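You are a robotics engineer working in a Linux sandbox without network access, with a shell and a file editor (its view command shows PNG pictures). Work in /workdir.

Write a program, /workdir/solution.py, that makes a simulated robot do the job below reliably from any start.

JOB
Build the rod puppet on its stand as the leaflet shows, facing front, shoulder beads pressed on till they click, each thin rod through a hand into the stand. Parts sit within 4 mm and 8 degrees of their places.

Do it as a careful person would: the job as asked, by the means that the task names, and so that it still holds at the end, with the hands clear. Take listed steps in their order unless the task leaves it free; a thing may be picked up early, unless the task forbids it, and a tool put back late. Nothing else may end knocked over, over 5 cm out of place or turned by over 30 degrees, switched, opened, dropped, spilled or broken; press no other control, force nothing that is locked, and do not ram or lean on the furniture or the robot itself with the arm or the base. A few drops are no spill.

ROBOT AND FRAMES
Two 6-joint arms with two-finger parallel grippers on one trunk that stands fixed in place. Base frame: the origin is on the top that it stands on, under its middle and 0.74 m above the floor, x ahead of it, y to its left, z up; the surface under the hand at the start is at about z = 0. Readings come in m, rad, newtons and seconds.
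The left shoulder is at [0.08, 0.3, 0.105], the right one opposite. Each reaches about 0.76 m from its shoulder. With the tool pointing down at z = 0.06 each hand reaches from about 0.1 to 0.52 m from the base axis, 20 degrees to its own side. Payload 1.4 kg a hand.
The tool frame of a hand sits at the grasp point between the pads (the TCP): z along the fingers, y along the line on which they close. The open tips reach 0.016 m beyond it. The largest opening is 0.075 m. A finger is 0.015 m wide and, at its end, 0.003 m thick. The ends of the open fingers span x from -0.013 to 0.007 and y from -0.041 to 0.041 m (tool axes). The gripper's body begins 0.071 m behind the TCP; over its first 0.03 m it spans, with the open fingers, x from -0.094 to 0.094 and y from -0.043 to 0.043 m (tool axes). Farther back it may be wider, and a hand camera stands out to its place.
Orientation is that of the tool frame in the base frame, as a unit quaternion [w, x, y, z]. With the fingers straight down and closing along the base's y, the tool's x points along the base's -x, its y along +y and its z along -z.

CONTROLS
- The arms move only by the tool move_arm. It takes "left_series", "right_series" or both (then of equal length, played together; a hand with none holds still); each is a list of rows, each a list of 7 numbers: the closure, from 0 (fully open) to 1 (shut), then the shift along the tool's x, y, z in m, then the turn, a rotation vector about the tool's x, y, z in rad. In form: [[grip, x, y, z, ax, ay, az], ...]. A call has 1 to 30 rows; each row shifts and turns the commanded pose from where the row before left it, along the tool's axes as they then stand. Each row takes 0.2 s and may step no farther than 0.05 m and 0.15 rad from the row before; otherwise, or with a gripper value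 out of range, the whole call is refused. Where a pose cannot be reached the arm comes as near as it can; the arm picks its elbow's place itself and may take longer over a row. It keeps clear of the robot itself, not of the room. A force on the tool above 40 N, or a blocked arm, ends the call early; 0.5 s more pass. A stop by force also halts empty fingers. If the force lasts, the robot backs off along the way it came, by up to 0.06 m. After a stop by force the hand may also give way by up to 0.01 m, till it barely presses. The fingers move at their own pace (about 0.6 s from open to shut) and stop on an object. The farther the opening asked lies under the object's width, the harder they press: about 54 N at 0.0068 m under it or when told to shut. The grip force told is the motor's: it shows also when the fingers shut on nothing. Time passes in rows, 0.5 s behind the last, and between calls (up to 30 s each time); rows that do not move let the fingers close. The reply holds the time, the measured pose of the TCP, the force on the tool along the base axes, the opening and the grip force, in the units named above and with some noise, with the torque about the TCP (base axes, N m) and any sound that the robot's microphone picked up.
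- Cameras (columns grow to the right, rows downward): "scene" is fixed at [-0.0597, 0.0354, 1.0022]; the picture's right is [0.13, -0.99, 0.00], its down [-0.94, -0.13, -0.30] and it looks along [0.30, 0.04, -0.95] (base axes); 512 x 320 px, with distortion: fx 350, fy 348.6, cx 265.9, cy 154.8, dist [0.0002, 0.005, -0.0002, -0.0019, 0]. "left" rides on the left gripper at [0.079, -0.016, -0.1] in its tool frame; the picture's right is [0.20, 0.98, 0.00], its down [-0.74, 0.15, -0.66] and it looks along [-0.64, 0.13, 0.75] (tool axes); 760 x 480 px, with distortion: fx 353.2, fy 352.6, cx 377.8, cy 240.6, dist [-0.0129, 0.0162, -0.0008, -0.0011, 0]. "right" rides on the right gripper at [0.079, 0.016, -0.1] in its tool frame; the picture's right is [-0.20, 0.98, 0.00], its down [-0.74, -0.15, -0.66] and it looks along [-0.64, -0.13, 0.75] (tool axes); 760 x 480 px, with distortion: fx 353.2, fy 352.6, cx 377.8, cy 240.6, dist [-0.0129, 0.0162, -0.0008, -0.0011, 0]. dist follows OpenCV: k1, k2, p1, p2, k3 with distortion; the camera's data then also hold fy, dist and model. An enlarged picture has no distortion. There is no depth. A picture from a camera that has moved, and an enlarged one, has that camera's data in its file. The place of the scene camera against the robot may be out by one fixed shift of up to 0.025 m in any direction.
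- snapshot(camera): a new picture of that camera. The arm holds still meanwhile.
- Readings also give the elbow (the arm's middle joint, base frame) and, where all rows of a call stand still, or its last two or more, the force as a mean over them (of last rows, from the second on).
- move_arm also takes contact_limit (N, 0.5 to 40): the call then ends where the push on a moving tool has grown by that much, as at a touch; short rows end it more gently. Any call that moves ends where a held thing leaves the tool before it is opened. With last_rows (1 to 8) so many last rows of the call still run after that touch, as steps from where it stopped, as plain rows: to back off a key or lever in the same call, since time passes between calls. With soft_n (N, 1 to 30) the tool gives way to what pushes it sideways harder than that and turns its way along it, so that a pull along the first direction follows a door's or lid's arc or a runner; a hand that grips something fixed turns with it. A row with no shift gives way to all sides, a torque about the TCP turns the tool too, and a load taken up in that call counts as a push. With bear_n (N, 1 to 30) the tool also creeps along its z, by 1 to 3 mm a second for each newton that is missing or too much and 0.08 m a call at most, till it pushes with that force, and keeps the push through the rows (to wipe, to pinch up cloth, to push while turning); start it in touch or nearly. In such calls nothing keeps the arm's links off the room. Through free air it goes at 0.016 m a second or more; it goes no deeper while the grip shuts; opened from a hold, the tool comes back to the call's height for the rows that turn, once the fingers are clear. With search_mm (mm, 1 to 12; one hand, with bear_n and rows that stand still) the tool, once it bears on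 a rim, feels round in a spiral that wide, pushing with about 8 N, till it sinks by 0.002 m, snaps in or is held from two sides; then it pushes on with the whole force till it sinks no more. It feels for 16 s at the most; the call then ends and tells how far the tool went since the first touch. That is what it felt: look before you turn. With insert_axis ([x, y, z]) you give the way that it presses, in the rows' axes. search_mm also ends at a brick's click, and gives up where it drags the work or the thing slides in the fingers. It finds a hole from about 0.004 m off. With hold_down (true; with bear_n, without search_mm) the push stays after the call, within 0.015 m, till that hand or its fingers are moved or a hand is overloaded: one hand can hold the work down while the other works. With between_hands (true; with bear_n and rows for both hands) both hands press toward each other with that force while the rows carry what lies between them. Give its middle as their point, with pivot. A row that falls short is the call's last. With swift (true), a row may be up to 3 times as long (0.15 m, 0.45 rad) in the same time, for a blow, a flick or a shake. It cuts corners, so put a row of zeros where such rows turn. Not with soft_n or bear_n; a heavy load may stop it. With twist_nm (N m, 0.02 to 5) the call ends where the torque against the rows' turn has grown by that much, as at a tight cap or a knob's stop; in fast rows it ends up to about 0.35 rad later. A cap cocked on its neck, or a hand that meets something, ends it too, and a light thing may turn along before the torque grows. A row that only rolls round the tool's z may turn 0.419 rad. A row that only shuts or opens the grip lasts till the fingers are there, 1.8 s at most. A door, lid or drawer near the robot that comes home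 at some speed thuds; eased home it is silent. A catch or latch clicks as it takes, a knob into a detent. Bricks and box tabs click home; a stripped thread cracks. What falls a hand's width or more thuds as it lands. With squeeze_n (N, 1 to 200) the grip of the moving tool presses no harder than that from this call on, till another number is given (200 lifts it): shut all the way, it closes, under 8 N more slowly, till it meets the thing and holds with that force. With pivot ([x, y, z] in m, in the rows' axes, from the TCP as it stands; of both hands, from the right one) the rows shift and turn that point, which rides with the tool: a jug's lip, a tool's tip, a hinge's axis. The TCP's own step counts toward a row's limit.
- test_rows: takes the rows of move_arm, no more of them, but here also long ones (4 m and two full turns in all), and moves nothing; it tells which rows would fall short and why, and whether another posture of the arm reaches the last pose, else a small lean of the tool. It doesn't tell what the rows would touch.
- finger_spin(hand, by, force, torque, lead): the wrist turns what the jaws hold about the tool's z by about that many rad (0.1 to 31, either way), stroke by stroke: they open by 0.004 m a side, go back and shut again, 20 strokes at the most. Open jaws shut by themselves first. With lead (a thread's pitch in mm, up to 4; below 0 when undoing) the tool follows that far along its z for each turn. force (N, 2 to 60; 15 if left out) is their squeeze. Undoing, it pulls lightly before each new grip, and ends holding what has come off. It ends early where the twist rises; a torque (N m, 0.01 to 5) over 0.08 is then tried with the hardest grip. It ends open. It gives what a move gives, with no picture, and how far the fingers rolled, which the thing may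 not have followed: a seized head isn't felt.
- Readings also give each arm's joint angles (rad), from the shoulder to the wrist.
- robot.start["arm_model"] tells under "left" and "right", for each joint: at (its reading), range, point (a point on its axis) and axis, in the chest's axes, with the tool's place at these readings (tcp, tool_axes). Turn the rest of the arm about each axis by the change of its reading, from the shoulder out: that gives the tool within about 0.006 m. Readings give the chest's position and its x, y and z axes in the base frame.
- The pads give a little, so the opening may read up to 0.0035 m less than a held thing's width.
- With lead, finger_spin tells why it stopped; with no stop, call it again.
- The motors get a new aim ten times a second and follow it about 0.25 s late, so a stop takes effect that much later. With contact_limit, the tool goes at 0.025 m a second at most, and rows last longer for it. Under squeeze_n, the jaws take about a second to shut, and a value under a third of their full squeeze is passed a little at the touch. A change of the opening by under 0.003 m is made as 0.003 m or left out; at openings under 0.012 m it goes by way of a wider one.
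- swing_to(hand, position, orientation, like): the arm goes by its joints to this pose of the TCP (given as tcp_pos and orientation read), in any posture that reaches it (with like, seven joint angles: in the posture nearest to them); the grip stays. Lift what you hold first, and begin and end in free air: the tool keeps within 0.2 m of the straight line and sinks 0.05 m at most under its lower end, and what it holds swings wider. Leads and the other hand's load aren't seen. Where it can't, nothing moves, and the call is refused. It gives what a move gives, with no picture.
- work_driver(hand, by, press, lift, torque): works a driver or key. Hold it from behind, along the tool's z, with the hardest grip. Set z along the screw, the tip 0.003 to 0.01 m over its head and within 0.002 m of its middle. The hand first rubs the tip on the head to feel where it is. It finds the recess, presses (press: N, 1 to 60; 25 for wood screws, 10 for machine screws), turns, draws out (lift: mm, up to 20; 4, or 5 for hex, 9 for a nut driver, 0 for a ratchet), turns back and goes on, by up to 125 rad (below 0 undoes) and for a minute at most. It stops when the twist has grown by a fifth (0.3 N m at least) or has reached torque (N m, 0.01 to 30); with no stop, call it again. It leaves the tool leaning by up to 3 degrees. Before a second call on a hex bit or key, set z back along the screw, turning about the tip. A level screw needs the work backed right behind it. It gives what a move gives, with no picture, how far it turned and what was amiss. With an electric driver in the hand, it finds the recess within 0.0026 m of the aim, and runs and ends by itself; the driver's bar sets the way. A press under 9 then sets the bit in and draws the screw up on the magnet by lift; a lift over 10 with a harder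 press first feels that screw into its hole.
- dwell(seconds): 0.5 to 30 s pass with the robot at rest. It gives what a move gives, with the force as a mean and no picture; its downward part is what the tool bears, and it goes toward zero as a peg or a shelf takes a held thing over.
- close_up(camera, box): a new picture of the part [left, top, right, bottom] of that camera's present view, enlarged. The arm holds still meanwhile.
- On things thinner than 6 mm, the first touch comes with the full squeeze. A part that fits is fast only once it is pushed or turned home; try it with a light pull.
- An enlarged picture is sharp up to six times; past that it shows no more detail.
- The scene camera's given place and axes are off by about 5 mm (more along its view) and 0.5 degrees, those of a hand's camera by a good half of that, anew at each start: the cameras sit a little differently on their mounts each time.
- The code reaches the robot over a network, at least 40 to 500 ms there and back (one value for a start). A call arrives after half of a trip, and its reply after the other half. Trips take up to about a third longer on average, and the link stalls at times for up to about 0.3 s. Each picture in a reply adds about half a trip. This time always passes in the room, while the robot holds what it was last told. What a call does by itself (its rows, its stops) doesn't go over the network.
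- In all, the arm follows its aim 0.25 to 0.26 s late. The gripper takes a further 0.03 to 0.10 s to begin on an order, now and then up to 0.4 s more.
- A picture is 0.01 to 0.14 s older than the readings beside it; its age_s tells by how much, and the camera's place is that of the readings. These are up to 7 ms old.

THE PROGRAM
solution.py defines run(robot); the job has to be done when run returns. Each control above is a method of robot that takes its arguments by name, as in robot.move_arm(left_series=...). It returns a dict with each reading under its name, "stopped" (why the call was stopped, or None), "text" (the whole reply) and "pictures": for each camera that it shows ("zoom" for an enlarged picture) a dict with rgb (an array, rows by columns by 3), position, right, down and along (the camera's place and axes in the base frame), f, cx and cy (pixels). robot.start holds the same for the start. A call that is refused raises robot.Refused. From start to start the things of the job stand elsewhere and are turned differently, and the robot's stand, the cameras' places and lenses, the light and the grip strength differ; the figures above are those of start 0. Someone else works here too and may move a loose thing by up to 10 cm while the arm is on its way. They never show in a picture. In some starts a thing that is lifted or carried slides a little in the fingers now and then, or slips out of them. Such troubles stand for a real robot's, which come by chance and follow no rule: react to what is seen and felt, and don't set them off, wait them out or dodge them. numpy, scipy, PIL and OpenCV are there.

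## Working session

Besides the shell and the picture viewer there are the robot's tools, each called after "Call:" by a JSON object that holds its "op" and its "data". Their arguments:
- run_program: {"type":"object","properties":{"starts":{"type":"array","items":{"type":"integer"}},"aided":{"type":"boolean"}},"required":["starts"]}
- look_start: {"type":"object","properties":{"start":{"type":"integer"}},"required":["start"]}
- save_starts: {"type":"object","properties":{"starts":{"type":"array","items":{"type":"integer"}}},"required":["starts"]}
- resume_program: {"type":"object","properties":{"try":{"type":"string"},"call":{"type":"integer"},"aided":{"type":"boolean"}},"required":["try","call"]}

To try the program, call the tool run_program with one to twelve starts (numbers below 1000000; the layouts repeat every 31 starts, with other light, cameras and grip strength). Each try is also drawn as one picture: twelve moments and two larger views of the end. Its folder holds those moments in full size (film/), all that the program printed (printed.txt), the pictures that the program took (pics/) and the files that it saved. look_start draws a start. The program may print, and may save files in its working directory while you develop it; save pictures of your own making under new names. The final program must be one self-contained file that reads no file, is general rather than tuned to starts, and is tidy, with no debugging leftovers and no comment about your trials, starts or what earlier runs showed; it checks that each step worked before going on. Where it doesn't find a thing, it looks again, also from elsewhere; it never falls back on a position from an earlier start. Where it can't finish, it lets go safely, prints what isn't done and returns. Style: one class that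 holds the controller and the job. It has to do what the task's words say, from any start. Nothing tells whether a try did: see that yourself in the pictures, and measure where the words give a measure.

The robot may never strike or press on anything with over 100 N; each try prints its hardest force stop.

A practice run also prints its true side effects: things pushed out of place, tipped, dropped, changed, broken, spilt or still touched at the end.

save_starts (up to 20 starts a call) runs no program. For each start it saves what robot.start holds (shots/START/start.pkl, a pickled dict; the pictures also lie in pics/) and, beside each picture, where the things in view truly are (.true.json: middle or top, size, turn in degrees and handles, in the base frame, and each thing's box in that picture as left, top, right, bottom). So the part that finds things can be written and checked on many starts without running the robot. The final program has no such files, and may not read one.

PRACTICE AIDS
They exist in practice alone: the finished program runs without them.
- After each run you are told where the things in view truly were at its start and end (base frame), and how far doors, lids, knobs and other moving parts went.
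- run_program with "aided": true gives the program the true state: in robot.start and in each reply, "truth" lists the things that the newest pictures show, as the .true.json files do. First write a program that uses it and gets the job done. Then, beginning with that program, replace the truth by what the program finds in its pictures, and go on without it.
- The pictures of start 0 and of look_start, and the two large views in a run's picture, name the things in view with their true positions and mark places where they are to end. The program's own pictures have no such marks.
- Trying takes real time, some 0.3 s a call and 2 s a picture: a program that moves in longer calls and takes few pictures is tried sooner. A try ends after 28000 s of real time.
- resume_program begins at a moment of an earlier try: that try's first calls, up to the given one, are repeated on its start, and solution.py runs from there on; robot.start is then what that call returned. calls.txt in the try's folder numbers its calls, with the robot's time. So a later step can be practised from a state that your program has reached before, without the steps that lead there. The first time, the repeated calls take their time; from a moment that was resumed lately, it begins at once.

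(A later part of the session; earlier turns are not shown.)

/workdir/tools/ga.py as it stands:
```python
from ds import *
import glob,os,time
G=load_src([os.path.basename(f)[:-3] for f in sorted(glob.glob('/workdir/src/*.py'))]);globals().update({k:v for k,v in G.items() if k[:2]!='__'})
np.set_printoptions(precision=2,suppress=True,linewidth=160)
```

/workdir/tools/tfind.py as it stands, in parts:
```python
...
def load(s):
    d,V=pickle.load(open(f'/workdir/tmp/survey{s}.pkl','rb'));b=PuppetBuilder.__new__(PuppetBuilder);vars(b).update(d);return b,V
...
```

```bash
cd /workdir && sed -n 1,380p src/k_job.py
```

```text
# ---------------------------------------------------------------- the job

FRICTION = np.array([5, 14, 17, 17, 11, 9]) * 1e-3
# High postures of the left arm, close to its base, from which its camera overlooks the table.
LOOKOUTS = np.array([(-0.38, -0.5, 1.7, 1.45, 0, 0), (-0.65, -0.3, 1.7, 1.4, 0.5, 1.8), (-0.7, -0.3, 1.6, 1.45, 0.1, 0.7),
                     (-0.2, -0.5, 1.7, 1.4, 0.3, -1.8), (-0.1, -0.5, 1.7, 1.4, -0.3, -1.9), (-0.4, -0.3, 1.5, 1.4, -0.4, -1.7),
                     (-0.7, -0.3, 1.6, 1.4, -0.3, -1.6)])
FOLDED = np.array([0, -0.6, 1.75, 1.45, 0, 0])
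LOOSE_PARTS = ["skirt", "torso", "head", "crown", "sash", "collar", "first bead", "second bead"]
FREE_STANDING = {STEPS[name].kind for name in LOOSE_PARTS}
DETOUR = 3


class Setback(Exception):
    """A step did not work as it should."""


class NoWay(Setback):
    """An arm cannot get where it should; it has not moved."""


class Missing(Setback):
    """A thing is not where it was taken to be."""


def turned_to(frame, yaw):
    """A nearly upright frame, spun about its own axis to face this way."""
    return frame @ upright(0, 0, yaw - yaw_of(frame))


def entry_height(name):
    """How far above its seat a part first meets the puppet."""
    return 108 if name in THREADED_ARMS else STEPS[name].depth


class PuppetBuilder:
    def __init__(self, robot):
        self.robot = robot
        self.things, self.room, self.balance = {}, [Record(shape=MAST, pose=np.eye(4))], {}
        self.chart, self.chance = np.zeros(MAP_SIZE, np.float32), np.random.default_rng(0)
        self.stored, self.built = {name for parts in HOLDERS.values() for name in parts}, []
        self.arms = [Record(side=side, footing=np.eye(4), offsets=np.zeros(6), calibration=np.zeros(18), mount_spread=4,
                            sightings=[], closure=0.0, held=None, lost=True, lag=np.outer([-1, 1], FRICTION))
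                     for side in SIDES]
        self.clicked = False
        self.take_readings(robot.start)
        for arm in self.arms:
            arm.lens = pinhole(robot.start["pictures"][arm.side])
            arm.mount = arm.given_mount = invert(arm.tool) @ arm.lens.pose
            arm.command, arm.lookouts = arm.joints, LOOKOUTS * np.where([1, 0, 0, 0, 1, 1], SIDES[arm.side], 1)
        self.scene = self.view_of("scene", robot.start["pictures"]["scene"])
        self.scene.error = 0.5

    # ------------------------------------------------------------ moving

    def take_readings(self, reply):
        for arm in self.arms:
            w, x, y, z = reply[arm.side + "_orientation"]
            tool = pose(Rotation.from_quat([x, y, z, w]).as_matrix(), 1000 * np.array(reply[arm.side + "_tcp_pos"]))
            arm.joints = solve_joints(arm.side, tool)
            arm.tool, arm.opening = tool_at(arm, arm.joints), 1000 * reply[arm.side + "_opening"]
            if arm.held:
                arm.held.pose = arm.tool @ arm.grip
        self.clicked |= "click" in reply["text"]
        return reply

    def other(self, arm):
        return self.arms[arm is self.arms[0]]

    def play(self, arm, postures):
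        """Commands the postures, one to a row. Gives the last reply."""
        for first in range(0, len(postures), 30):
            part = np.array([arm.command, *postures[first:first + 30]])
            tools = link_frames(arm.side, part)[3]
            rows = [[arm.closure, *(to_step(invert(a) @ b) / [1000, 1000, 1000, 1, 1, 1]).tolist()]
                    for a, b in zip(tools, tools[1:])]
            reply = self.take_readings(self.robot.move_arm(**{arm.side + "_series": rows}))
            arm.command = part[-1]
            if reply["stopped"] or np.abs(arm.command - arm.joints).max() > 0.12:
                arm.command, arm.lost = arm.joints, True
                raise Setback(f"the {arm.side} arm was stopped: {reply['stopped']}")
        return reply

    def regain(self, arm):
        """Makes the commanded pose known again, for the rows build on it."""
        tool, q, sign = link_frames(arm.side, arm.joints)[3], arm.joints, SIDES[arm.side]
        x, y, z, w = Rotation.from_matrix(tool[:3, :3]).as_quat()
        like = np.array([-sign * q[0], q[1], 0, q[2], q[3], sign * q[4] + np.pi / 2, -sign * q[5]])
        try:
            self.take_readings(self.robot.swing_to(hand=arm.side, position=(tool[:3, 3] / 1000).tolist(),
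                                                   orientation=[w, x, y, z], like=like.tolist()))
            arm.command, arm.lost = q, False
        except self.robot.Refused:
            pass

    def sweep(self, arm, corners, stride=45):
        """Moves by the joints through the postures, easing in and out."""
        corners = np.array([arm.command, *corners])
        far = np.r_[0, np.cumsum(length(np.diff(corners, axis=0) * np.maximum(JOINT_LEVER, 330)))]
        count = int(np.ceil(far[-1] / stride)) + 4
        paces = np.minimum(np.minimum(np.arange(count) + 1, count - np.arange(count)) / 4, 1)
        path = [np.array([np.interp(there, far, angles) for angles in corners.T])
                for there in np.r_[0, np.cumsum(paces)] / paces.sum() * far[-1]]
        turns = Rotation.from_matrix(link_frames(arm.side, np.array(path))[3][:, :3, :3])
        splits = np.ceil((turns[:-1].inv() * turns[1:]).magnitude() / 0.145 + 1e-9).astype(int)
        self.play(arm, [q for a, b, n in zip(path, path[1:], splits) for q in np.linspace(a, b, n + 1)[1:]] + [corners[-1]])

    def glide(self, arm, tool, pace=5.0, learning=0.3):
        """Moves the tool on a straight line, leading each joint by the lag that its friction causes."""
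        start, step = arm.joints, to_step(invert(arm.tool) @ tool)
        count = int(np.ceil(max(length(step[:3]), 150 * length(step[3:]), 0.1) / pace))
        path = joints_for(arm, np.array([arm.tool @ from_step(step * k / count) for k in range(count + 1)]))
        if joint_room(path).min() < -0.02:
            raise NoWay(f"the {arm.side} arm does not reach that far")
        way = np.sign(np.diff(path, axis=0)) * (np.ptp(path, axis=0) * JOINT_LEVER > 0.3)
        commands = path[1:] + arm.lag.mean(0) + way * np.ptp(arm.lag, axis=0) / 2
        reply = self.play(arm, [commands[0] - path[1] + path[0], *commands, commands[-1]])
        for j in np.flatnonzero(way[-1] * np.sign(path[-1] - start) > 0):
            which = int(way[-1, j] > 0), j
            arm.lag[which] += learning * np.clip(arm.command[j] - arm.joints[j] - arm.lag[which], -0.01, 0.01)
        return reply

    def around(self, *left_out):
        return self.room + [thing for thing in self.things.values() if all(thing is not other for other in left_out)]

    def obstacles(self, arm, *left_out):
        other = self.other(arm)
        return self.around(arm.held, *left_out) + [other.turret] + arm_things(other, other.joints, other.opening)

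    def travel(self, arm, goal, also=()):
        """Takes an arm to a posture by a way that keeps clear of everything."""
        things = self.obstacles(arm) + list(also)
        load = apply(arm.grip, thing_balls(arm.held)) if arm.held else ()
        way = find_way(arm.joints, goal, lambda joints, enough: arm_clearance(arm, joints, arm.opening, things, enough, load))
        if way is None:
            raise NoWay(f"the {arm.side} arm finds no clear way")
        self.sweep(arm, way)

    def park_both(self):
        """Takes both arms to their places of rest, whichever can go first."""
        for arm in self.arms + self.arms[:1]:
            with contextlib.suppress(NoWay):
                if np.abs(arm.joints - arm.rest).max() > 0.05:
                    self.travel(arm, arm.rest)
                if arm.lost:
                    self.regain(arm)

    def open_to(self, arm, opening):
        arm.closure = float(np.clip(1 - opening / WIDEST, 0, 1))
        self.play(arm, [arm.joints + arm.lag.mean(0)] * 3)

    # ------------------------------------------------------------ seeing

    def view_of(self, camera, picture):
        view = pinhole(picture)
        view.camera, view.postures = camera, [(arm.joints, arm.opening) for arm in self.arms]
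        view.balance = self.balance[camera] if camera in self.balance else table_colour([view])
        return view

    def add_robot(self, view):
        """Notes in a view what the robot itself hides."""
        view.robot = self.room[:1]
        for arm, posture in zip(self.arms, view.postures):
            view.robot += arm_things(arm, *posture)
            if arm.side == view.camera:
                view.robot[-1].pose = view.pose @ invert(arm.mount)
        grid = pixel_grid(view, 8)
        hidden = hit_things(view.robot, view.pose[:3, 3], sight_lines(view, grid).reshape(-1, 3))[2] >= 0
        view.unhidden = 1 - hidden.reshape(grid.shape[:2]).astype(np.float32)
        return view

    def locate(self, arm, view):
        """Places a hand camera's view by the table's grain where that shows, else by the arm's joints."""
        view.pose = tool_at(arm, view.joints) @ arm.mount
        view.located = locate_view(view, self.chart, (8, 3) if len(arm.sightings) > 6 else (70, 10, 3))
        view.error = 0.3 if view.located else 1.2
        if view.located:
            view.sighting = Record(**{**vars(view), "rgb": None})
            arm.sightings.append(view.sighting)
            calibrate(arm)
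            self.trim(arm, view)

    def trim(self, arm, view):
        """Takes out what is left of the tool's error near a located view, as far as that view can be trusted."""
        tool = invert(arm.mount)[:3, 3]
        slopes = view.pose[:3, :3] @ np.c_[np.eye(3), np.cross(np.eye(3), tool).T]
        trust = np.linalg.inv(np.eye(3) + slopes @ view.doubt @ slopes.T / 0.4 ** 2)
        arm.footing = shift(trust @ (apply(view.pose, tool) - tool_at(arm, view.joints)[:3, 3])) @ arm.footing
        arm.tool = tool_at(arm, arm.joints)

    def snapshot(self, arm):
        view = self.view_of(arm.side, self.robot.snapshot(camera=arm.side)["pictures"][arm.side])
        view.joints = arm.joints
        self.locate(arm, view)
        return self.add_robot(view)

    def enlarge(self, view, pixel, zoom):
        half = np.array(view.size) / zoom / 2
        pixel = np.clip(pixel, half, view.size - half)
        reply = self.robot.close_up(camera=view.camera, box=[int(round(v)) for v in (*(pixel - half), *(pixel + half))])
        part = self.view_of(view.camera, reply["pictures"]["zoom"])
        part.pose, part.error = view.pose, view.error
        return self.add_robot(part)

    def scan_table(self):
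        """Enlarged views of the scene camera that together cover the table before the robot."""
        self.scene.rgb = self.robot.snapshot(camera="scene")["pictures"]["scene"]["rgb"]
        zoom = np.clip(1.2 * length(self.scene.pose[:3, 3] - (300, 0, 0)) / self.scene.f, 2, 6)
        grid = pixel_grid(self.scene, 2)
        near = (np.abs(on_level(self.scene, grid)[..., :2] - TABLE_MIDDLE) < TABLE_REACH).all(-1)
        pixels = grid[ndimage.binary_opening(near & (likeness(self.scene, grid, TABLE) > 0.3))]
        tile = 0.96 * np.array(self.scene.size) / zoom
        tiles, counts = np.unique((pixels - pixels.min(0)) // tile, axis=0, return_counts=True)
        return [self.enlarge(self.scene, pixels.min(0) + (index + 0.5) * tile, zoom)
                for index in tiles[counts * 4 > 0.06 * tile.prod()]]

    def level_scene(self):
        """Corrects the scene camera's tilt and height, so that the hands' views agree best with its map."""
        given = self.scene.pose
        sightings = [(s, s.pose, on_level(s, s.pixels), project(self.scene, s.places))
                     for arm in self.arms for s in arm.sightings]

        def errors(change):
            tilt = rotation([change[0] / 1000, change[1] / 1000, 0])
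            self.scene.pose, gaps = pose(tilt @ given[:3, :3], given[:3, 3] + change[2] * UP), [change / 10]
            for sighting, first, places, pixels in sightings:
                sighting.places = on_level(self.scene, pixels)
                sighting.pose = shift((sighting.places - places).mean(0)) @ first
                gaps.append(np.arcsinh(solve_view(sighting, sighting.pose, 30).ravel() / 0.4))
            return np.concatenate(gaps + [calibrate(arm) for arm in self.arms if arm.sightings])

        change = np.zeros(3)
        for _ in range(2):
            gaps = errors(change)
            change -= np.linalg.lstsq(np.array([errors(change + step) - gaps for step in 2 * np.eye(3)]).T / 2, gaps)[0]
        errors(change)

    def survey(self):
        """Raises both arms, maps the table and calibrates the arms against that map. Gives the views."""
        for arm in self.arms:
            self.sweep(arm, [arm.joints - [0, 0.6, 0, 0, 0, 0]])
            self.regain(arm)
            self.sweep(arm, arm.lookouts[:1])
        tiles, views = self.scan_table(), []
        self.balance["scene"] = table_colour(tiles)
        for tile in tiles:
            tile.balance = self.balance["scene"]
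            extend_map(self.chart, tile, 0.3)
        for arm in self.arms:
            seen = []
            for lookout in np.roll(arm.lookouts, -1, 0):
                self.sweep(arm, [lookout])
                seen.append(self.snapshot(arm))
            self.balance[arm.side] = table_colour(seen)
            mount = find_fingertips(seen, arm.given_mount, arm.opening)
            if mount is not None:
                arm.given_mount, arm.mount_spread = mount, 0.1
            views += [(arm, view) for view in seen]
        self.level_scene()
        self.chart[:] = 0
        for tile in tiles:
            tile.pose = self.scene.pose
            extend_map(self.chart, tile, 0.3)
        views.sort(key=lambda entry: -len(entry[1].pixels) * entry[1].located)
        for arm, view in 2 * views:
            view.balance = self.balance[arm.side]
            if view.located:
                arm.sightings = [s for s in arm.sightings if s is not view.sighting]
            self.locate(arm, view)
            if view.located:
                extend_map(self.chart, view, 0.6)
        if min(len(arm.sightings) for arm in self.arms) < 3:
            raise Setback("a hand's camera does not find its place on the table")
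        return [self.add_robot(view) for view in tiles + [view for _, view in views]]

    def outlook(self, camera, postures, point, reach):
        """What an enlarged picture of a point's surroundings would be like, with the arms in these postures."""
        robot = [part for arm, joints in zip(self.arms, postures) for part in arm_things(arm, joints, arm.opening)]
        view = Record(**{**vars(self.scene), "robot": robot})
        for arm, joints in zip(self.arms, postures):
            if arm.side == camera:
                vars(view).update(vars(arm.lens), camera=camera, error=1.2, pose=tool_at(arm, joints) @ arm.mount)
        zoom = np.clip(view.size[1] / (2 * reach) * length(point - view.pose[:3, 3]) / view.f, 1.5, 6)
        half = np.array(view.size) / zoom / 2
        pixel = np.clip(project(view, point), half, view.size - half)
        return Record(**{**vars(view), "f": view.f * zoom, "centre": (view.centre - pixel + half) * zoom,
                         "order": (view, pixel, zoom)})

    def observe(self, things, point, reach, wanted, scouts, also=()):
        """Enlarged views that show the things near a point well enough. The scouts may move to get them."""
        others, views, known = self.around(), [], np.zeros((len(things), 3, 3))

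        def option(camera, joints=None):
            postures = [joints if arm.side == camera and joints is not None else arm.joints for arm in self.arms]
            view = self.outlook(camera, postures, point, reach)
            gain = np.array([edge_knowledge(thing, view, others, point, 0.8 * reach) for thing in things])
            return Record(camera=camera, joints=joints, order=view.order, gain=gain)

        def take(choice):
            views.append(self.enlarge(*choice.order))
            known[:] += choice.gain

        for choice in sorted(map(option, [*SIDES, "scene"]), key=lambda choice: vagueness(choice.gain)):
            if vagueness(known) > 0.6 * wanted and vagueness(known + choice.gain) < 0.88 * vagueness(known):
                take(choice)
        for _ in range(2):
            if vagueness(known) < wanted:
                break
            choices = []
            for arm in scouts:
                postures = viewpoints(arm, point, self.obstacles(arm) + list(also), 0.7, self.chance)
                choices += [(arm, option(arm.side, joints)) for joints in postures[:120:2 * len(scouts)]]
            choices.sort(key=lambda entry: vagueness(known + entry[1].gain) + 0.01 * length(entry[1].joints - entry[0].joints))
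            for arm, choice in choices[:4]:
                with contextlib.suppress(NoWay):
                    self.travel(arm, choice.joints)
                    take(option(arm.side))
                    break
        return views

    # ------------------------------------------------------------ finding

    def free_room(self, places):
        """How far places on the table lie from everything known, and from the border of the working area."""
        points = np.c_[np.reshape(places, (-1, 2)), np.full(len(places), 10)]
        things = self.around() + [arm.turret for arm in self.arms]
        gaps = np.min([gap_to_shape(thing.shape, apply(invert(thing.pose), points)) for thing in things], 0)
        if "stand" not in self.things:
            return np.minimum(gaps, 350 - length(points[:, :2] - TABLE_MIDDLE))
        local = apply(invert(self.things["stand"].pose), points)[:, :2]
        return np.minimum(gaps, np.minimum(local - WORK_LOW, WORK_HIGH - local).min(1))

    def find(self, name, views):
        """Looks for a thing on the table in the views and notes it. Gives the likeliest fit, good enough or not."""
        kind, others, best = STEPS[name].kind if name in STEPS else name, self.around(), None
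        enough = 0.22 if name in STEPS else 0.4
        frames = likely_poses(kind, np.eye(4), views, TABLE_MIDDLE, TABLE_REACH, 60)
        rooms = self.free_room([frame[:2, 3] for frame in frames])
        for frame in [frame for frame, room in zip(frames, rooms) if room > 5][:4 if name in STEPS else 10]:
            trial = try_pose(kind, frame, views, others, self.stored)
            best = trial if not best or trial.merit > best.merit else best
            if best.merit > enough + 0.12:
                break
        if best and best.merit > enough:
            self.things[name], parts = best, contents(best, self.stored)
            self.things.update(parts)
            fit(list(parts.values()), best_views(views, middle_of(best), 6), self.around())
        return best

    def lay_out_room(self, views):
        """Finds the stand, notes what is fixed around it, and picks a place of rest for each arm."""
        for arm in self.arms:
            arm.turret = Record(shape=TURRET, pose=arm.footing @ shift(arm_base(arm.side) * [1, 1, 0]))
        self.seek(["stand"], views)
        stand = self.things["stand"].pose
        self.room += [Record(shape=shape([], [solid]), pose=stand) for solid in SURROUNDINGS]
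        self.room.append(thing_at("leaflet", stand @ shift(LEAFLET_FOOT)))
        for arm in self.arms:
            postures = FOLDED + np.outer(np.linspace(-1.3, 1.3, 27), np.eye(6)[0])
            far = np.minimum(length(tool_at(arm, postures)[:, :2, 3] - stand[:2, 3]), 280)
            gaps = arm_clearance(arm, postures, WIDEST, self.room, 50)
            arm.rest = postures[np.argmax(far + 10 * gaps - 60 * np.abs(postures[:, 0]))]

    def explore(self, views, hunches):
        """New views, from high up, of the places of the hunches, or else of what the views so far show least."""
        points = np.array(list(itertools.product(range(0, 660, 30), range(-690, 700, 30), [10])), float)
        near = np.min([length(points - arm_base(side)) for side in SIDES], 0) < 560
        points = np.array(hunches) if hunches else points[near & (self.free_room(points[:, :2]) > 10)]
        others = self.around()

        def shown(view):
            lines = points - view.pose[:3, 3]
            free = hit_things(others + view.robot, view.pose[:3, 3], unit(lines))[0] > length(lines)
            return free * inside(view, project(view, points), 15) * np.minimum(view.f / length(lines), 1.2) ** 2

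        need = np.exp(-sum(map(shown, views), np.zeros(len(points))))
        tallest = 70 if "main rod" in self.things else 180
        unknown = [Record(shape=shape([], [box((130, 900), (-900, 900), (0, tallest), GREY)]), pose=np.eye(4))]
        choices = []
        for point in self.chance.choice(points, 6, p=need / need.sum()):
```

```bash
cd /workdir && sed -n 381,720p src/k_job.py
```

```text
            arm = self.arms[int(point[1] < 0)]
            for joints in viewpoints(arm, point, self.obstacles(arm) + unknown, 3, self.chance)[:60:3]:
                view = self.outlook(arm.side, [joints if a is arm else a.joints for a in self.arms], point, 100).order[0]
                choices.append((need @ shown(view), arm, joints))
        for _, arm, joints in sorted(choices, key=lambda choice: -choice[0])[:5]:
            with contextlib.suppress(NoWay):
                self.travel(arm, joints, unknown)
                view = self.snapshot(arm)
                if view.located:
                    extend_map(self.chart, view, 0.6)
                return [view] + [self.enlarge(view, project(view, hunch), 2) for hunch in hunches]
        return []

    def seek(self, names, views):
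        """Finds the things, looking closer and from elsewhere for as long as some are missing."""
        checked = []
        for turn in range(14):
            fits = {name: self.find(name, views) for name in names}
            names = [name for name in names if name not in self.things]
            if not names:
                return
            hunches = [middle_of(fits[name]) for name in names if fits[name] and fits[name].merit > 0.08]
            hunches = [hunch for hunch in hunches if turn % 3 < 2 and sum(length(hunch - c) < 20 for c in checked) < 2]
            checked += hunches[:1]
            views += self.explore(views, hunches[:1])
        raise Setback("not found: " + ", ".join(names))

    def face_torso(self, views):
        """Settles which side of the torso is its front."""
        torso = self.things["torso"]
        mark = chest_mark(torso, views, self.around())
        for _ in range(4):
            if abs(mark) > 1.2:
                break
            arm = self.arms[int(torso.pose[1, 3] < 0)]
            postures = viewpoints(arm, middle_of(torso), self.obstacles(arm), 1, self.chance)
            lines = (tool_at(arm, postures) @ arm.mount)[:, :3, 3] - middle_of(torso)
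            self.travel(arm, postures[np.argmax(np.minimum(np.abs(unit(lines) @ torso.pose[:3, 0]), 0.8))])
            view = self.snapshot(arm)
            view = self.enlarge(view, project(view, middle_of(torso)), 2.5)
            align(view, torso, self.around())
            mark += chest_mark(torso, [view], self.around())
        if mark < 0:
            torso.pose = torso.pose @ upright(0, 0, np.pi)

    # ------------------------------------------------------------ planning

    def seat_of(self, name):
        """The pose in which a part sits when it is home."""
        step, stand = STEPS[name], self.things["stand"].pose
        frame, yaw = self.things[step.parent].pose @ shift(step.seat), yaw_of(stand)
        if name in HAND_HOLES:
            x, y, _ = apply(stand, HAND_HOLES[name]) - frame[:3, 3]
            yaw = np.arctan2(y, x) - np.arctan2(HAND_RING[1] * np.sign(step.seat[1]), HAND_RING[0])
        return turned_to(frame, yaw)

    def fitting_strokes(self, arm, name, grips):
        """For each grip: the cost of fitting a part with it, the part's yaw, and how far above its seat to let go."""
        step, seat, others = STEPS[name], self.seat_of(name), self.obstacles(arm, self.things[name])
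        turns = [0] if step.kind in ROUND else np.arange(-30, 61, 15) if name in POSTS else np.arange(-180, 180, 20)
        turns = np.radians(turns) * (np.sign(step.seat[1]) or 1)
        drops = np.array([0, 3, 6, 10, 16, 24] if step.depth > 80 else [0])
        options = [best_strokes(arm, step.kind, [seat @ upright(0, 0, turn, drop) for turn in turns], grips,
                                entry_height(name) + HOVER - drop, others) for drop in drops]
        extra = np.add.outer(0.4 * drops, 2.5 * (turns != 0) + 0.5 * np.abs(turns))
        costs = np.concatenate([option.costs for option in options]) + extra.reshape(-1, 1) + grips.cost
        poses = np.concatenate([option.poses for option in options])[costs.argmin(0), np.arange(len(grips))]
        return Record(costs=costs.min(0), drops=drops[costs.argmin(0) // len(turns)], yaws=list(map(yaw_of, poses)))

    def table_strokes(self, arm, thing, frames, grips):
        return best_strokes(arm, thing.kind, frames, grips, approach_height(thing.kind), self.obstacles(arm, thing))

    def free_spots(self, thing):
        """Poses in which a thing could stand freely on the table, mostly within the reach of both arms."""
        places = self.chance.uniform((120, -450), (520, 450), (600, 2))
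        spans = np.array([length(places - arm_base(side)[:2]) for side in SIDES])
        merit = np.minimum(self.free_room(places), 90) - 0.2 * np.maximum(spans.max(0) - 400, 0)
        merit[(self.free_room(places) < 50) | (spans.min(0) < 170)] = -np.inf
        spots = [thing.pose[:2, 3]] if thing.pose[2, 3] < 3 else []
        while len(spots) < 12 and np.isfinite(merit.max()):
            spots.append(places[merit.argmax()])
            merit[length(places - spots[-1]) < 60] = -np.inf
        yaws = [0] if thing.kind in ROUND else np.radians(np.arange(0, 360, 30))
        return np.array([upright(*spot, yaw) for spot in spots for yaw in yaws])

    def plan(self, name):
        """How to take a part: either to fit it, or to stand it where an arm can then take it for fitting."""
        thing, grips, plans = self.things[name], grips_of(STEPS[name].kind), []
        takes = [self.table_strokes(arm, thing, [thing.pose], grips) for arm in self.arms]
        fits = [2 * self.fitting_strokes(arm, name, grips).costs for arm in self.arms]
        for arm, take, costs in zip(self.arms, takes, fits):
            k = np.argmin(take.costs[0] + costs)
            plans.append(Record(cost=take.costs[0, k] + costs[k], arm=arm, grip=grips[k], start=take.poses[0, k], spot=None))
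        if min(plan.cost for plan in plans) > np.min(fits) + 3 + DETOUR and name in LOOSE_PARTS:
            spots = self.free_spots(thing)
            onward = np.full(len(spots), np.inf)
            for arm, costs in zip(self.arms, fits):
                good = np.argsort(costs)[:12]
                onward = np.minimum(onward, (self.table_strokes(arm, thing, spots, grips[good]).costs + costs[good]).min(1))
            spots, onward = spots[np.argsort(onward)[:24]], np.sort(onward)[:24]
            for arm, take in zip(self.arms, takes):
                good = np.argsort(take.costs[0] + grips.cost)[:8 if thing.kind in ROUND else 60]
                put = self.table_strokes(arm, thing, spots, grips[good])
                costs = take.costs[0, good] + grips.cost[good] + put.costs + onward[:, None] + DETOUR
                m, k = np.unravel_index(costs.argmin(), costs.shape)
                plans.append(Record(cost=costs[m, k], arm=arm, grip=grips[good[k]], start=take.poses[0, good[k]],
                                    spot=put.poses[m, k]))
        plan = min(plans, key=lambda plan: plan.cost)
        if np.isinf(plan.cost):
            raise Setback(f"no arm can take the {name}")
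        return plan

    def plan_turn(self, name):
        """How to take a fitted part so as to turn it as far as possible towards its proper heading."""
        thing, grips, plans = self.things[name], grips_of(STEPS[name].kind), []
        angle = yaw_of(invert(thing.pose) @ self.seat_of(name))
        for arm, whole in itertools.product(self.arms, [angle, angle - 2 * np.pi * np.sign(angle)][:1 + (abs(angle) > 2.4)]):
            turns = np.linspace(0, whole, 2 + int(abs(whole) / 0.3))
            costs = self.table_strokes(arm, thing, [thing.pose @ upright(0, 0, turn) for turn in turns], grips).costs
            costs = np.maximum.accumulate(costs) + grips.cost + (4 * np.abs(whole - turns) + 3 * (turns != whole))[:, None]
            m, k = np.unravel_index(costs[1:].argmin(), costs[1:].shape)
            plans.append(Record(cost=costs[m + 1, k], arm=arm, grip=grips[k], start=thing.pose, turns=turns[1:m + 2]))
        plan = min(plans, key=lambda plan: plan.cost)
        if np.isinf(plan.cost):
            raise Setback(f"no arm can turn the {name}")
        return plan

    # ------------------------------------------------------------ handling

    def inspect(self, arm, thing, spot, slide):
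        """Sees, with the hand's own camera, exactly where a thing is that has a spot below the hand."""
        point = apply(thing.pose, spot)
        view = self.snapshot(arm)
        views = [self.enlarge(view, project(view, point), 1.8)]
        if thing.pose[2, 3] < 3:
            thing.doubt = sliding_doubt(thing, slide, 2 * slide)
        else:
            thing.doubt = doubt_of((slide, slide, 0.5), (0.7, 0.7, 3), invert(thing.pose) @ pose(thing.pose[:3, :3], point))
        fit([thing], views, self.around())
        if thing.support * colour_match(thing, views, self.around()) < 0.15:
            raise Missing(f"the {thing.kind} is not where it was")

    def pick(self, name, plan):
        """Closes a hand on a part."""
        thing, arm, tool = self.things[name], plan.arm, plan.grip.tool
        thing.pose, pads = plan.start, apply(tool, PAD)
        self.open_to(arm, opening_for(plan.grip.width))
        self.travel(arm, joints_for(arm, shift(approach_height(thing.kind) * UP) @ thing.pose @ tool))
        self.inspect(arm, thing, pads, 2.5)
        self.glide(arm, shift(0.7 * approach_height(thing.kind) * UP) @ thing.pose @ tool, 8)
        self.glide(arm, shift(8 * UP) @ thing.pose @ tool, 8)
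        self.inspect(arm, thing, pads, 1)
        for _ in range(3):
            self.glide(arm, thing.pose @ tool, 3)
            if length((arm.tool - thing.pose @ tool)[:3, 3]) < 1.1:
                break
        self.open_to(arm, 0)
        if not max(plan.grip.width - 7, 2) < arm.opening < plan.grip.width + 5:
            raise Missing(f"the fingers did not close on the {name}")
        arm.held, arm.width, arm.grip = thing, plan.grip.width, invert(arm.tool) @ thing.pose
        arm.grip[1, 3] -= apply(arm.grip, pads)[1]

    def lift(self, arm):
        low = arm.tool
        for rise in (12, 24, approach_height(arm.held.kind)):
            self.glide(arm, shift(rise * UP) @ low, learning=0)
        self.check_grip(arm)

    def check_grip(self, arm):
        if arm.opening < max(arm.width - 12, 2):
            kind, arm.held = arm.held.kind, None
            raise Missing(f"the {kind} has slipped out of the fingers")

    def fit_held(self, arm, views, partners=()):
        """Fits the held thing, and those it is to meet, to the views; searches wider if it has slid in the fingers."""
        thing, movers = arm.held, [*partners, arm.held]
        priors, pads, results = [(t.pose, t.doubt) for t in movers], invert(arm.grip) @ shift(PAD), []
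        for slide, swivel in ((1.5, 1.5), (4, 7), (8, 14)):
            for mover, prior in zip(movers, priors):
                mover.pose, mover.doubt = prior
            thing.doubt = doubt_of((slide, 1.5, slide), (0.7, swivel, 0.7), pads) + doubt_of(0, (0, 0, 2 * swivel))
            fit(movers, views, self.around())
            results.append((thing.support - 0.01 * slide, [dict(vars(mover)) for mover in movers]))
            if thing.support > 0.42:
                break
        for mover, state in zip(movers, max(results, key=lambda result: result[0])[1]):
            vars(mover).update(state)
        if thing.support < 0.2:
            raise Setback(f"the {thing.kind} is not seen in the hand")
        arm.grip = invert(arm.tool) @ thing.pose

    def look_at_load(self, arm):
        self.check_grip(arm)
        outlook = self.outlook(arm.side, [a.joints for a in self.arms], apply(arm.tool, PAD) - 15 * UP, 60)
        self.fit_held(arm, [self.enlarge(*outlook.order)])

    def carry(self, arm, frame, height, pace=5.0, learning=0.3):
        """Moves the held thing to a height on a frame's axis. Gives where its foot then is in that frame."""
        self.glide(arm, frame @ shift(height * UP) @ invert(arm.grip), pace, learning)
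        self.check_grip(arm)
        return apply(invert(frame), arm.held.pose[:3, 3])

    def let_go(self, arm, rise):
        arm.held, low = None, arm.tool
        self.open_to(arm, opening_for(arm.width))
        self.glide(arm, shift(min(rise, 15) * UP) @ low)
        self.glide(arm, shift(rise * UP) @ low, 10)

    def stand_down(self, arm, spot):
        """Stands the held thing on the table."""
        thing, height = arm.held, approach_height(arm.held.kind)
        self.travel(arm, joints_for(arm, shift(height * UP) @ spot @ invert(arm.grip)))
        self.snapshot(arm)
        self.look_at_load(arm)
        self.carry(arm, spot, 6, 8)
        self.carry(arm, spot, -2, 2.5, 0)
        thing.pose = upright(*thing.pose[:2, 3], yaw_of(thing.pose))
        self.let_go(arm, height)
        self.inspect(arm, thing, thing.shape.middle, 2.5)

    def measure(self, arm, parent, mouth, depth):
        """Sees the held thing against the mouth (a point of the parent) that it is to enter."""
        path = joints_for(arm, np.array([shift(-down * UP) @ arm.tool for down in np.linspace(0, depth + HOVER, 4)]))
        swept = [part for joints in path[joint_room(path) > -0.5] for part in arm_things(arm, joints, WIDEST)]
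        point = (apply(parent.pose, mouth) + arm.held.pose[:3, 3]) / 2
        views = self.observe([parent, arm.held], point, 55, 0.55, [self.other(arm)], swept)
        for view in views:
            align(view, parent, self.around())
        parent.doubt = doubt_of(0.3, 0.1) if parent.kind == "stand" else doubt_of((1, 1, 0.4), (1, 1, 2), shift(mouth))
        self.fit_held(arm, views, [parent])
        if parent.support < 0.2:
            raise Setback(f"the {parent.kind} is not seen")

    def engage(self, arm, parent, mouth, yaw, depth, bite):
        """Brings the held thing's foot a little way into, or onto, the parent's mouth. Gives the frame there."""
        for attempt in range(6):
            self.measure(arm, parent, mouth, depth)
            frame = turned_to(parent.pose @ shift(mouth), yaw)
            if apply(invert(frame), arm.held.pose[:3, 3])[2] > 11:
                self.carry(arm, frame, 7)
                continue
            for height in (4, 3, 2.5, 2, 2):
                foot = self.carry(arm, frame, height, 2.5)
                if length(foot[:2]) < 0.7 and foot[2] < 4:
                    break
            for height in (-bite, -bite - 3):
                if self.carry(arm, frame, height, 2, 0)[2] < 1.8 - bite:
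                    return frame
            self.carry(arm, frame, 7, learning=0)
        raise Setback(f"the {arm.held.kind} does not go onto the {parent.kind}")

    def lower(self, arm, frame, depth):
        """Slides the held thing down a frame's axis, for as long as it follows."""
        reached = apply(invert(frame), arm.held.pose[:3, 3])[2]
        while reached > 1 - depth:
            before, reached = reached, self.carry(arm, frame, max(reached - 12, -depth - 1.5), 4, 0)[2]
            if before - reached < 1:
                break
        if reached > 3 - depth:
            raise Setback(f"the {arm.held.kind} sticks on its way down")

    def press(self, arm, frame, depth):
        """Presses the held bead down, harder and harder, until it clicks."""
        self.clicked = False
        for beyond in range(0, 30, 3):
            self.carry(arm, frame, -depth - beyond, 30, 0)
            if self.clicked:
                return
        raise Setback("the bead does not click")

    def mount(self, arm, name):
        """Puts the held part in its place on the puppet."""
        step, parent = STEPS[name], self.things[STEPS[name].parent]
        self.look_at_load(arm)
        slack = [(shift(rise * UP) @ invert(arm.grip), arm.width, rise) for rise in (0, 1.5, 3)]
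        stroke = self.fitting_strokes(arm, name, grip_table(slack))
        if np.isinf(stroke.costs.min()):
            raise Setback(f"the {name} cannot be fitted as it is held")
        yaw, drop = stroke.yaws[stroke.costs.argmin()], stroke.drops[stroke.costs.argmin()]
        above = turned_to(self.seat_of(name), yaw) @ shift((entry_height(name) + HOVER) * UP)
        self.travel(arm, joints_for(arm, above @ invert(arm.grip)))
        if name in THREADED_ARMS:
            ring = HAND_RING * [1, np.sign(step.seat[1]), 1]
            frame = self.engage(arm, self.things[THREADED_ARMS[name]], ring, yaw, entry_height(name), 6)
            self.lower(arm, frame, 14)
            self.lower(arm, turned_to(self.seat_of(name), yaw), -step.depth - 9)
        frame = self.engage(arm, parent, step.seat + step.depth * UP, yaw, step.depth, 3.5 if step.kind == "bead" else 5.5)
        if step.kind == "bead":
            self.press(arm, frame, step.depth)
        else:
            self.lower(arm, frame, step.depth - drop)
        arm.held.pose = turned_to(self.seat_of(name), yaw_of(arm.held.pose))
        self.let_go(arm, step.depth - drop + HOVER)

    def is_home(self, name):
        """Looks whether a part sits in its place, whatever its heading."""
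        thing = self.things[name]
        top = apply(thing.pose, max(height_of(thing.kind) - 25, thing.shape.middle[2]) * UP)
        views = self.observe([thing], top, 70, 0.9, self.arms)
        thing.doubt = doubt_of((1, 1, 1.5), (1, 1, 5))
        fit([thing], views, self.around())
        return thing.support > 0.2 and length(thing.pose[:3, 3] - self.seat_of(name)[:3, 3]) < 3

    def face_front(self, name):
        """Turns a fitted part on its seat until it has its proper heading."""
        thing = self.things[name]
        for _ in range(6):
            if not self.is_home(name):
                raise Missing(f"the {name} does not sit in its place")
            if thing.kind in ROUND or abs(yaw_of(invert(thing.pose) @ self.seat_of(name))) < (0.2 if name in POSTS else 0.06):
                return
            self.park_both()
            plan = self.plan_turn(name)
            self.pick(name, plan)
            start = thing.pose
            for turn in plan.turns - yaw_of(invert(plan.start) @ start):
                self.carry(plan.arm, start @ upright(0, 0, turn), 1, 8, 0)
            self.let_go(plan.arm, approach_height(thing.kind))
        raise Setback(f"the {name} does not face front")

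    def add_part(self, name):
        for _ in range(3):
            self.park_both()
            plan = self.plan(name)
            self.pick(name, plan)
            self.lift(plan.arm)
            self.stored.discard(name)
            if plan.spot is not None:
                self.stand_down(plan.arm, plan.spot)
                continue
            self.mount(plan.arm, name)
            self.face_front(name)
            self.built.append(name)
            return

    def look_around(self):
        views = self.survey()
        self.lay_out_room(views)
        self.seek([*HOLDERS, *LOOSE_PARTS], views)
        self.face_torso(views)
```

```bash
cd /workdir && printf "import sys;sys.path.insert(0,'/workdir/tools')\nfrom dev import run\n" > solution.py && cat tools/ds.py tools/dv.py tools/tfind.py tools/tplan.py tools/tplan2.py | head -150; cat > tmp/selfa.py <<'E'
import sys;sys.path.insert(0,'/workdir/tools')
from ga import *
L,oj=pickle.load(open('/workdir/tmp/self.pkl','rb'))
import collections
print(collections.Counter((l[0],l[3][:90]) for l in L if 'body' in l[3] or 'other' in l[3] or 'clear' in l[3]).most_common(8))
print([l[3] for l in L if 'body' in l[3]][:2]);print([l[3] for l in L if 'clear' in l[3]][:2])
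E
OPENBLAS_NUM_THREADS=1 python tmp/selfa.py
```

```text
import pickle,sys,numpy as np
sys.path.insert(0,'/workdir/tools')
from mont import mont
def load_src(names):
    g={}
    exec(compile('\n\n'.join(open(f'/workdir/src/{n}.py').read() for n in names),'src','exec'),g);return g
from ds import *
import cv2,time
G=load_src(['a_geometry','b_parts','c_fitting']);globals().update({k:v for k,v in G.items() if k[:2]!='__'})
np.set_printoptions(precision=2,suppress=True,linewidth=160)
def views(n,scale=1.0):
    D=pickle.load(open(f'/workdir/tmp/{n}.pkl','rb'));V={};bal={}
    for cam in('scene','left','right'):
        px=np.concatenate([d[2]['rgb'][::8,::8].reshape(-1,3) for d in D if d[1]==cam and 'dist' in d[2]]).astype(float)
        m=(px[:,0]>1.25*px[:,1])&(px[:,1]>px[:,2]);bal[cam]=np.log(np.median(px[m],0)+8).astype(np.float32)
    for i,d in enumerate(D):
        if 'C' not in d[2]: continue
        v=pinhole(d[2]);v.pose=d[2]['C'].copy();v.pose[:3,3]*=1000/scale;v.balance=bal[d[1]];v.robot=[];v.error=0.3;v.cam=d[1];v.tag=d[0];v.r=d[3];v.i=i;V[i]=v
    return V
def overlay(v,things,others=(),size=480,margin=1.1,allv=None):
    c=np.mean([apply(t.pose,t.shape.middle) for t in things],0);r=max(t.shape.radius+length(apply(t.pose,t.shape.middle)-c) for t in things)
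    E=[visible_edges(t,v,[o for o in[*things,*others,*v.robot] if o is not t]) for t in things]
    P=np.concatenate([project(v,e.points) for e in E])
    if len(P)<3: return np.zeros((size,size,3),np.uint8)
    m=(P.min(0)+P.max(0))/2;h=(P.max(0)-P.min(0)).max()/2*margin+4;k=size/2/h
    A=np.array([[k,0,size/2-k*m[0]],[0,k,size/2-k*m[1]]])
    im=cv2.warpAffine(v.rgb,A,(size,size),flags=cv2.INTER_CUBIC);im=(255*(im/255)**0.75).astype(np.uint8)
    for p in P@A[:,:2].T+A[:,2]: cv2.circle(im,(int(p[0]*16),int(p[1]*16)),18,(0,255,255),-1,cv2.LINE_AA,4)
    cv2.putText(im,str(getattr(v,'i','')),(3,14),0,0.5,(255,255,0),1)
    return im
def tri(*obs):
    A=np.zeros((3,3));b=np.zeros(3)
    for v,u in obs:
        d=sight_lines(v,u);M=np.eye(3)-np.outer(d,d);A+=M;b+=M@v.pose[:3,3]
    p=np.linalg.solve(A,b);return p,[round(float(length(project(v,p)-u)),1) for v,u in obs]
def pview(v,T,xr,yr,res,grid=10):
    xs=np.arange(xr[0],xr[1],res);ys=np.arange(yr[1],yr[0],-res);Gd=np.stack(np.meshgrid(xs,ys),-1)
    im=sample(v.rgb,project(v,apply(T,np.dstack([Gd,0*Gd[...,0]]))));im=(255*(im/255)**0.7).astype(np.uint8);o=im.copy()
    for x in np.arange(np.ceil(xr[0]/grid)*grid,xr[1],grid):
        u=int(round((x-xr[0])/res));cv2.line(o,(u,0),(u,9999),(0,255,255),1)
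        for z in im,o: cv2.putText(z,'%d'%x,(u+2,12),0,0.42,(255,255,0),1)
    for y in np.arange(np.ceil(yr[0]/grid)*grid,yr[1],grid):
        w=int(round((yr[1]-y)/res));cv2.line(o,(0,w),(9999,w),(0,255,255),1)
        for z in im,o: cv2.putText(z,'%d'%y,(2,w-2),0,0.42,(255,255,0),1)
    return cv2.addWeighted(im,0.7,o,0.3,0)
def tviews(n):
    s=pickle.load(open('/workdir/tmp/sim.pkl','rb'))[n];V=views(n,abs(s[0]))
    T=invert(upright(s[1].real/abs(s[0]),s[1].imag/abs(s[0]),np.angle(s[0])))
    for v in V.values(): v.pose=T@v.pose
    return V
from ga import *
import json
NAMES={'skirt':'batik puppet skirt','sash':'red sash ring','torso':'green puppet torso','collar':'blue collar','head':'white-faced puppet head','crown':'gold puppet crown','bead':'red shoulder bead','rod holder':'rod holder','arm holder':'arm holder'}
def truth(s):
    T={}
    for f in glob.glob(f'/workdir/shots/{s}/pics/*.true.json'):
        for t in json.load(open(f))['things']: T[(t['name'],tuple(t['centre']))]=t
    return list(T.values())
def load(s):
    d,V=pickle.load(open(f'/workdir/tmp/survey{s}.pkl','rb'));b=PuppetBuilder.__new__(PuppetBuilder);vars(b).update(d);return b,V
if __name__=='__main__':
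  for s in map(int,sys.argv[1:]):
    b,V=load(s);known=[];T=truth(s);t0=time.time();out=[]
    for kind in ['stand','rod holder','arm holder','skirt','torso','head','crown','sash','collar','bead']:
        F=find_standing(kind,V,known,tries=8 if kind=='bead' else 4)
        n=2 if kind=='bead' else 1
        txt=''
        for f in F[:n]:
            c=apply(f.pose,f.shape.middle);cand=[t for t in T if t['name']==NAMES.get(kind)]
            if cand:
                t=min(cand,key=lambda t:length(np.array(t['centre'][:2])*1000-c[:2]))
                txt+=' d%d'%length(np.array(t['centre'][:2])*1000-c[:2])+(' y%d'%((np.degrees(yaw_of(f.pose))-t['yaw']+90+180)%360-180) if kind not in ROUND else '')
            else: txt+=' (%d,%d,%d)'%(c[0],c[1],np.degrees(yaw_of(f.pose)))
        known+=F[:n]
        out.append(kind[:5]+txt+' ['+' '.join('%d'%(100*f.support) for f in F[:n+1])+']')
    print(s,'%.0fs'%(time.time()-t0),'; '.join(out),flush=True)
from tfind import *
for s in map(int,sys.argv[1:]):
    b,V=load(s);b.chance=np.random.default_rng(0);b.stored={n for p in HOLDERS.values() for n in p};b.built=[]
    b.observe=lambda *a,**k:[]
    t0=time.time();b.lay_out_room(V);ref,_=pickle.load(open(f'/workdir/tmp/things{s}.pkl','rb'));o=''
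    for n in ['stand',*HOLDERS,*LOOSE_PARTS]:
        if n=='stand' or b.find(n,V):
            t=b.things[n];r=[to_step(invert(u.pose)@t.pose) for u in ref if u.kind==t.kind];r=min(r,key=lambda e:length(e[:3])) if r else np.full(6,99)
            o+=' %s %d'%(n[:3],100*t.merit)+(' !d%d,%d'%(length(r[:3]),np.degrees(r[5])) if length(r[:3])>2 or (t.kind not in ROUND|{'torso'} and abs(r[5])>.05) else '')
            if n=='torso': o+=' mark %.1f'%(chest_mark(t,V,b.around())*np.cos(r[5]));t.pose=t.pose@upright(0,0,-r[5])
        else: o+=' %s MISSING'%n[:3]
    print(s,'%.0fs'%(time.time()-t0),o,[round(a.rest[0],1) for a in b.arms],flush=True)
    for a in b.arms: a.joints=a.command=a.rest
    del b.observe
    pickle.dump(vars(b),open(f'/workdir/tmp/world{s}.pkl','wb'))
from tfind import *
def tilt(T): return np.degrees(np.arcsin(T[2,0]))
def world(s):
    b=PuppetBuilder.__new__(PuppetBuilder);vars(b).update(pickle.load(open(f'/workdir/tmp/world{s}.pkl','rb')));ref,_=pickle.load(open(f'/workdir/tmp/things{s}.pkl','rb'))
    for n in [*HOLDERS,*LOOSE_PARTS]:
        if n not in b.things:
            k=STEPS[n].kind if n in STEPS else n
            c=[u for u in ref if u.kind==k and b.free_room([u.pose[:2,3]])[0]>5]
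            b.things[n]=thing_at(k,c[0].pose if c else next(P for P in (b.things['stand'].pose@shift([*b.chance.uniform((50,200),(250,400)),0]) for _ in range(99)) if b.free_room([P[:2,3]])[0]>25));b.things.update(contents(b.things[n],b.stored))
    for t in b.things.values(): t.shape=SHAPES[t.kind]
    return b
if __name__=='__main__':
  for s in map(int,sys.argv[1:]):
    b=world(s);o='';t0=time.time()
    for n in STEPS:
        t=b.things[n];o+=' | '+n[:4]
        try:
            for _ in range(3):
                p=b.plan(n);o+=' %s%d/%d:%.0f'%(p.arm.side[0],tilt(p.grip.tool),p.grip.width,p.cost)
                if p.spot is None:
                    f=b.fitting_strokes(p.arm,n,grip_table([tuple(p.grip)]));d=f.drops[0];o+=' drop%d'%d if d else '';t.pose=turned_to(b.seat_of(n),f.yaws[0]);break
                t.pose=p.spot
            while t.kind not in ROUND and abs(yaw_of(invert(t.pose)@b.seat_of(n)))>.01:
                p=b.plan_turn(n);o+=' turn%d %s%d/%d:%.0f'%(np.degrees(p.turns[-1]),p.arm.side[0],tilt(p.grip.tool),p.grip.width,p.cost);t.pose=t.pose@upright(0,0,p.turns[-1])
        except Setback as e: o+=' FAIL'
        t.pose=b.seat_of(n)
    print(s,'%.0fs'%(time.time()-t0),'|'.join(x for x in o.split('|') if x[1:4] in('tor','red','blu') or len(x.split())>2 or 'FAIL' in x),flush=True)
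[((1, 'left hand would fall short: row 1 (row 1: joint 4 at its end (1 is at the shoulder); short'), 88), ((2, 'left hand would fall short: row 1 (row 1: joint 4 at its end (1 is at the shoulder); short'), 70), ((0, 'left hand would fall short: row 1 (row 1: joint 4 at its end (1 is at the shoulder); short'), 45), ((1, "left hand would fall short: row 1 (row 1: the arm would meet the robot's body; short by 0."), 23), ((0, 'left hand would fall short: row 1 (row 1: the arm would meet the other arm; short by 0.059'), 1), ((0, 'left hand would fall short: row 1 (row 1: the arm would meet the other arm; short by 0.038'), 1), ((0, 'left hand would fall short: row 1 (row 1: the arm would meet the other arm; short by 0.012'), 1), ((0, 'left hand would fall short: row 1 (row 1: the arm would meet the other arm; short by 0.135'), 1)]
["left hand would fall short: row 1 (row 1: the arm would meet the robot's body; short by 0.028 m and 0.279 rad; no clear posture reaches the last pose from here; it does with the tool turned by [0.244, 0.087, 0.035] rad about the base axes)", "left hand would fall short: row 1 (row 1: the arm would meet the robot's body; short by 0.066 m and 0.314 rad; no clear posture reaches the last pose from here; it does with the tool turned by [0.105, 0.454, -0.244] rad about the base axes)"]
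['left hand would fall short: row 1 (row 1: joint 4 at its end (1 is at the shoulder); short by 0.521 m and 1.379 rad; no clear posture reaches the last pose from here; it does with the tool turned by [0.192, 0.052, -0.489] rad about the base axes)', 'left hand would fall short: row 1 (row 1: the arm would meet the other arm; short by 0.059 m and 0.227 rad; no clear posture reaches the last pose from here)']
```

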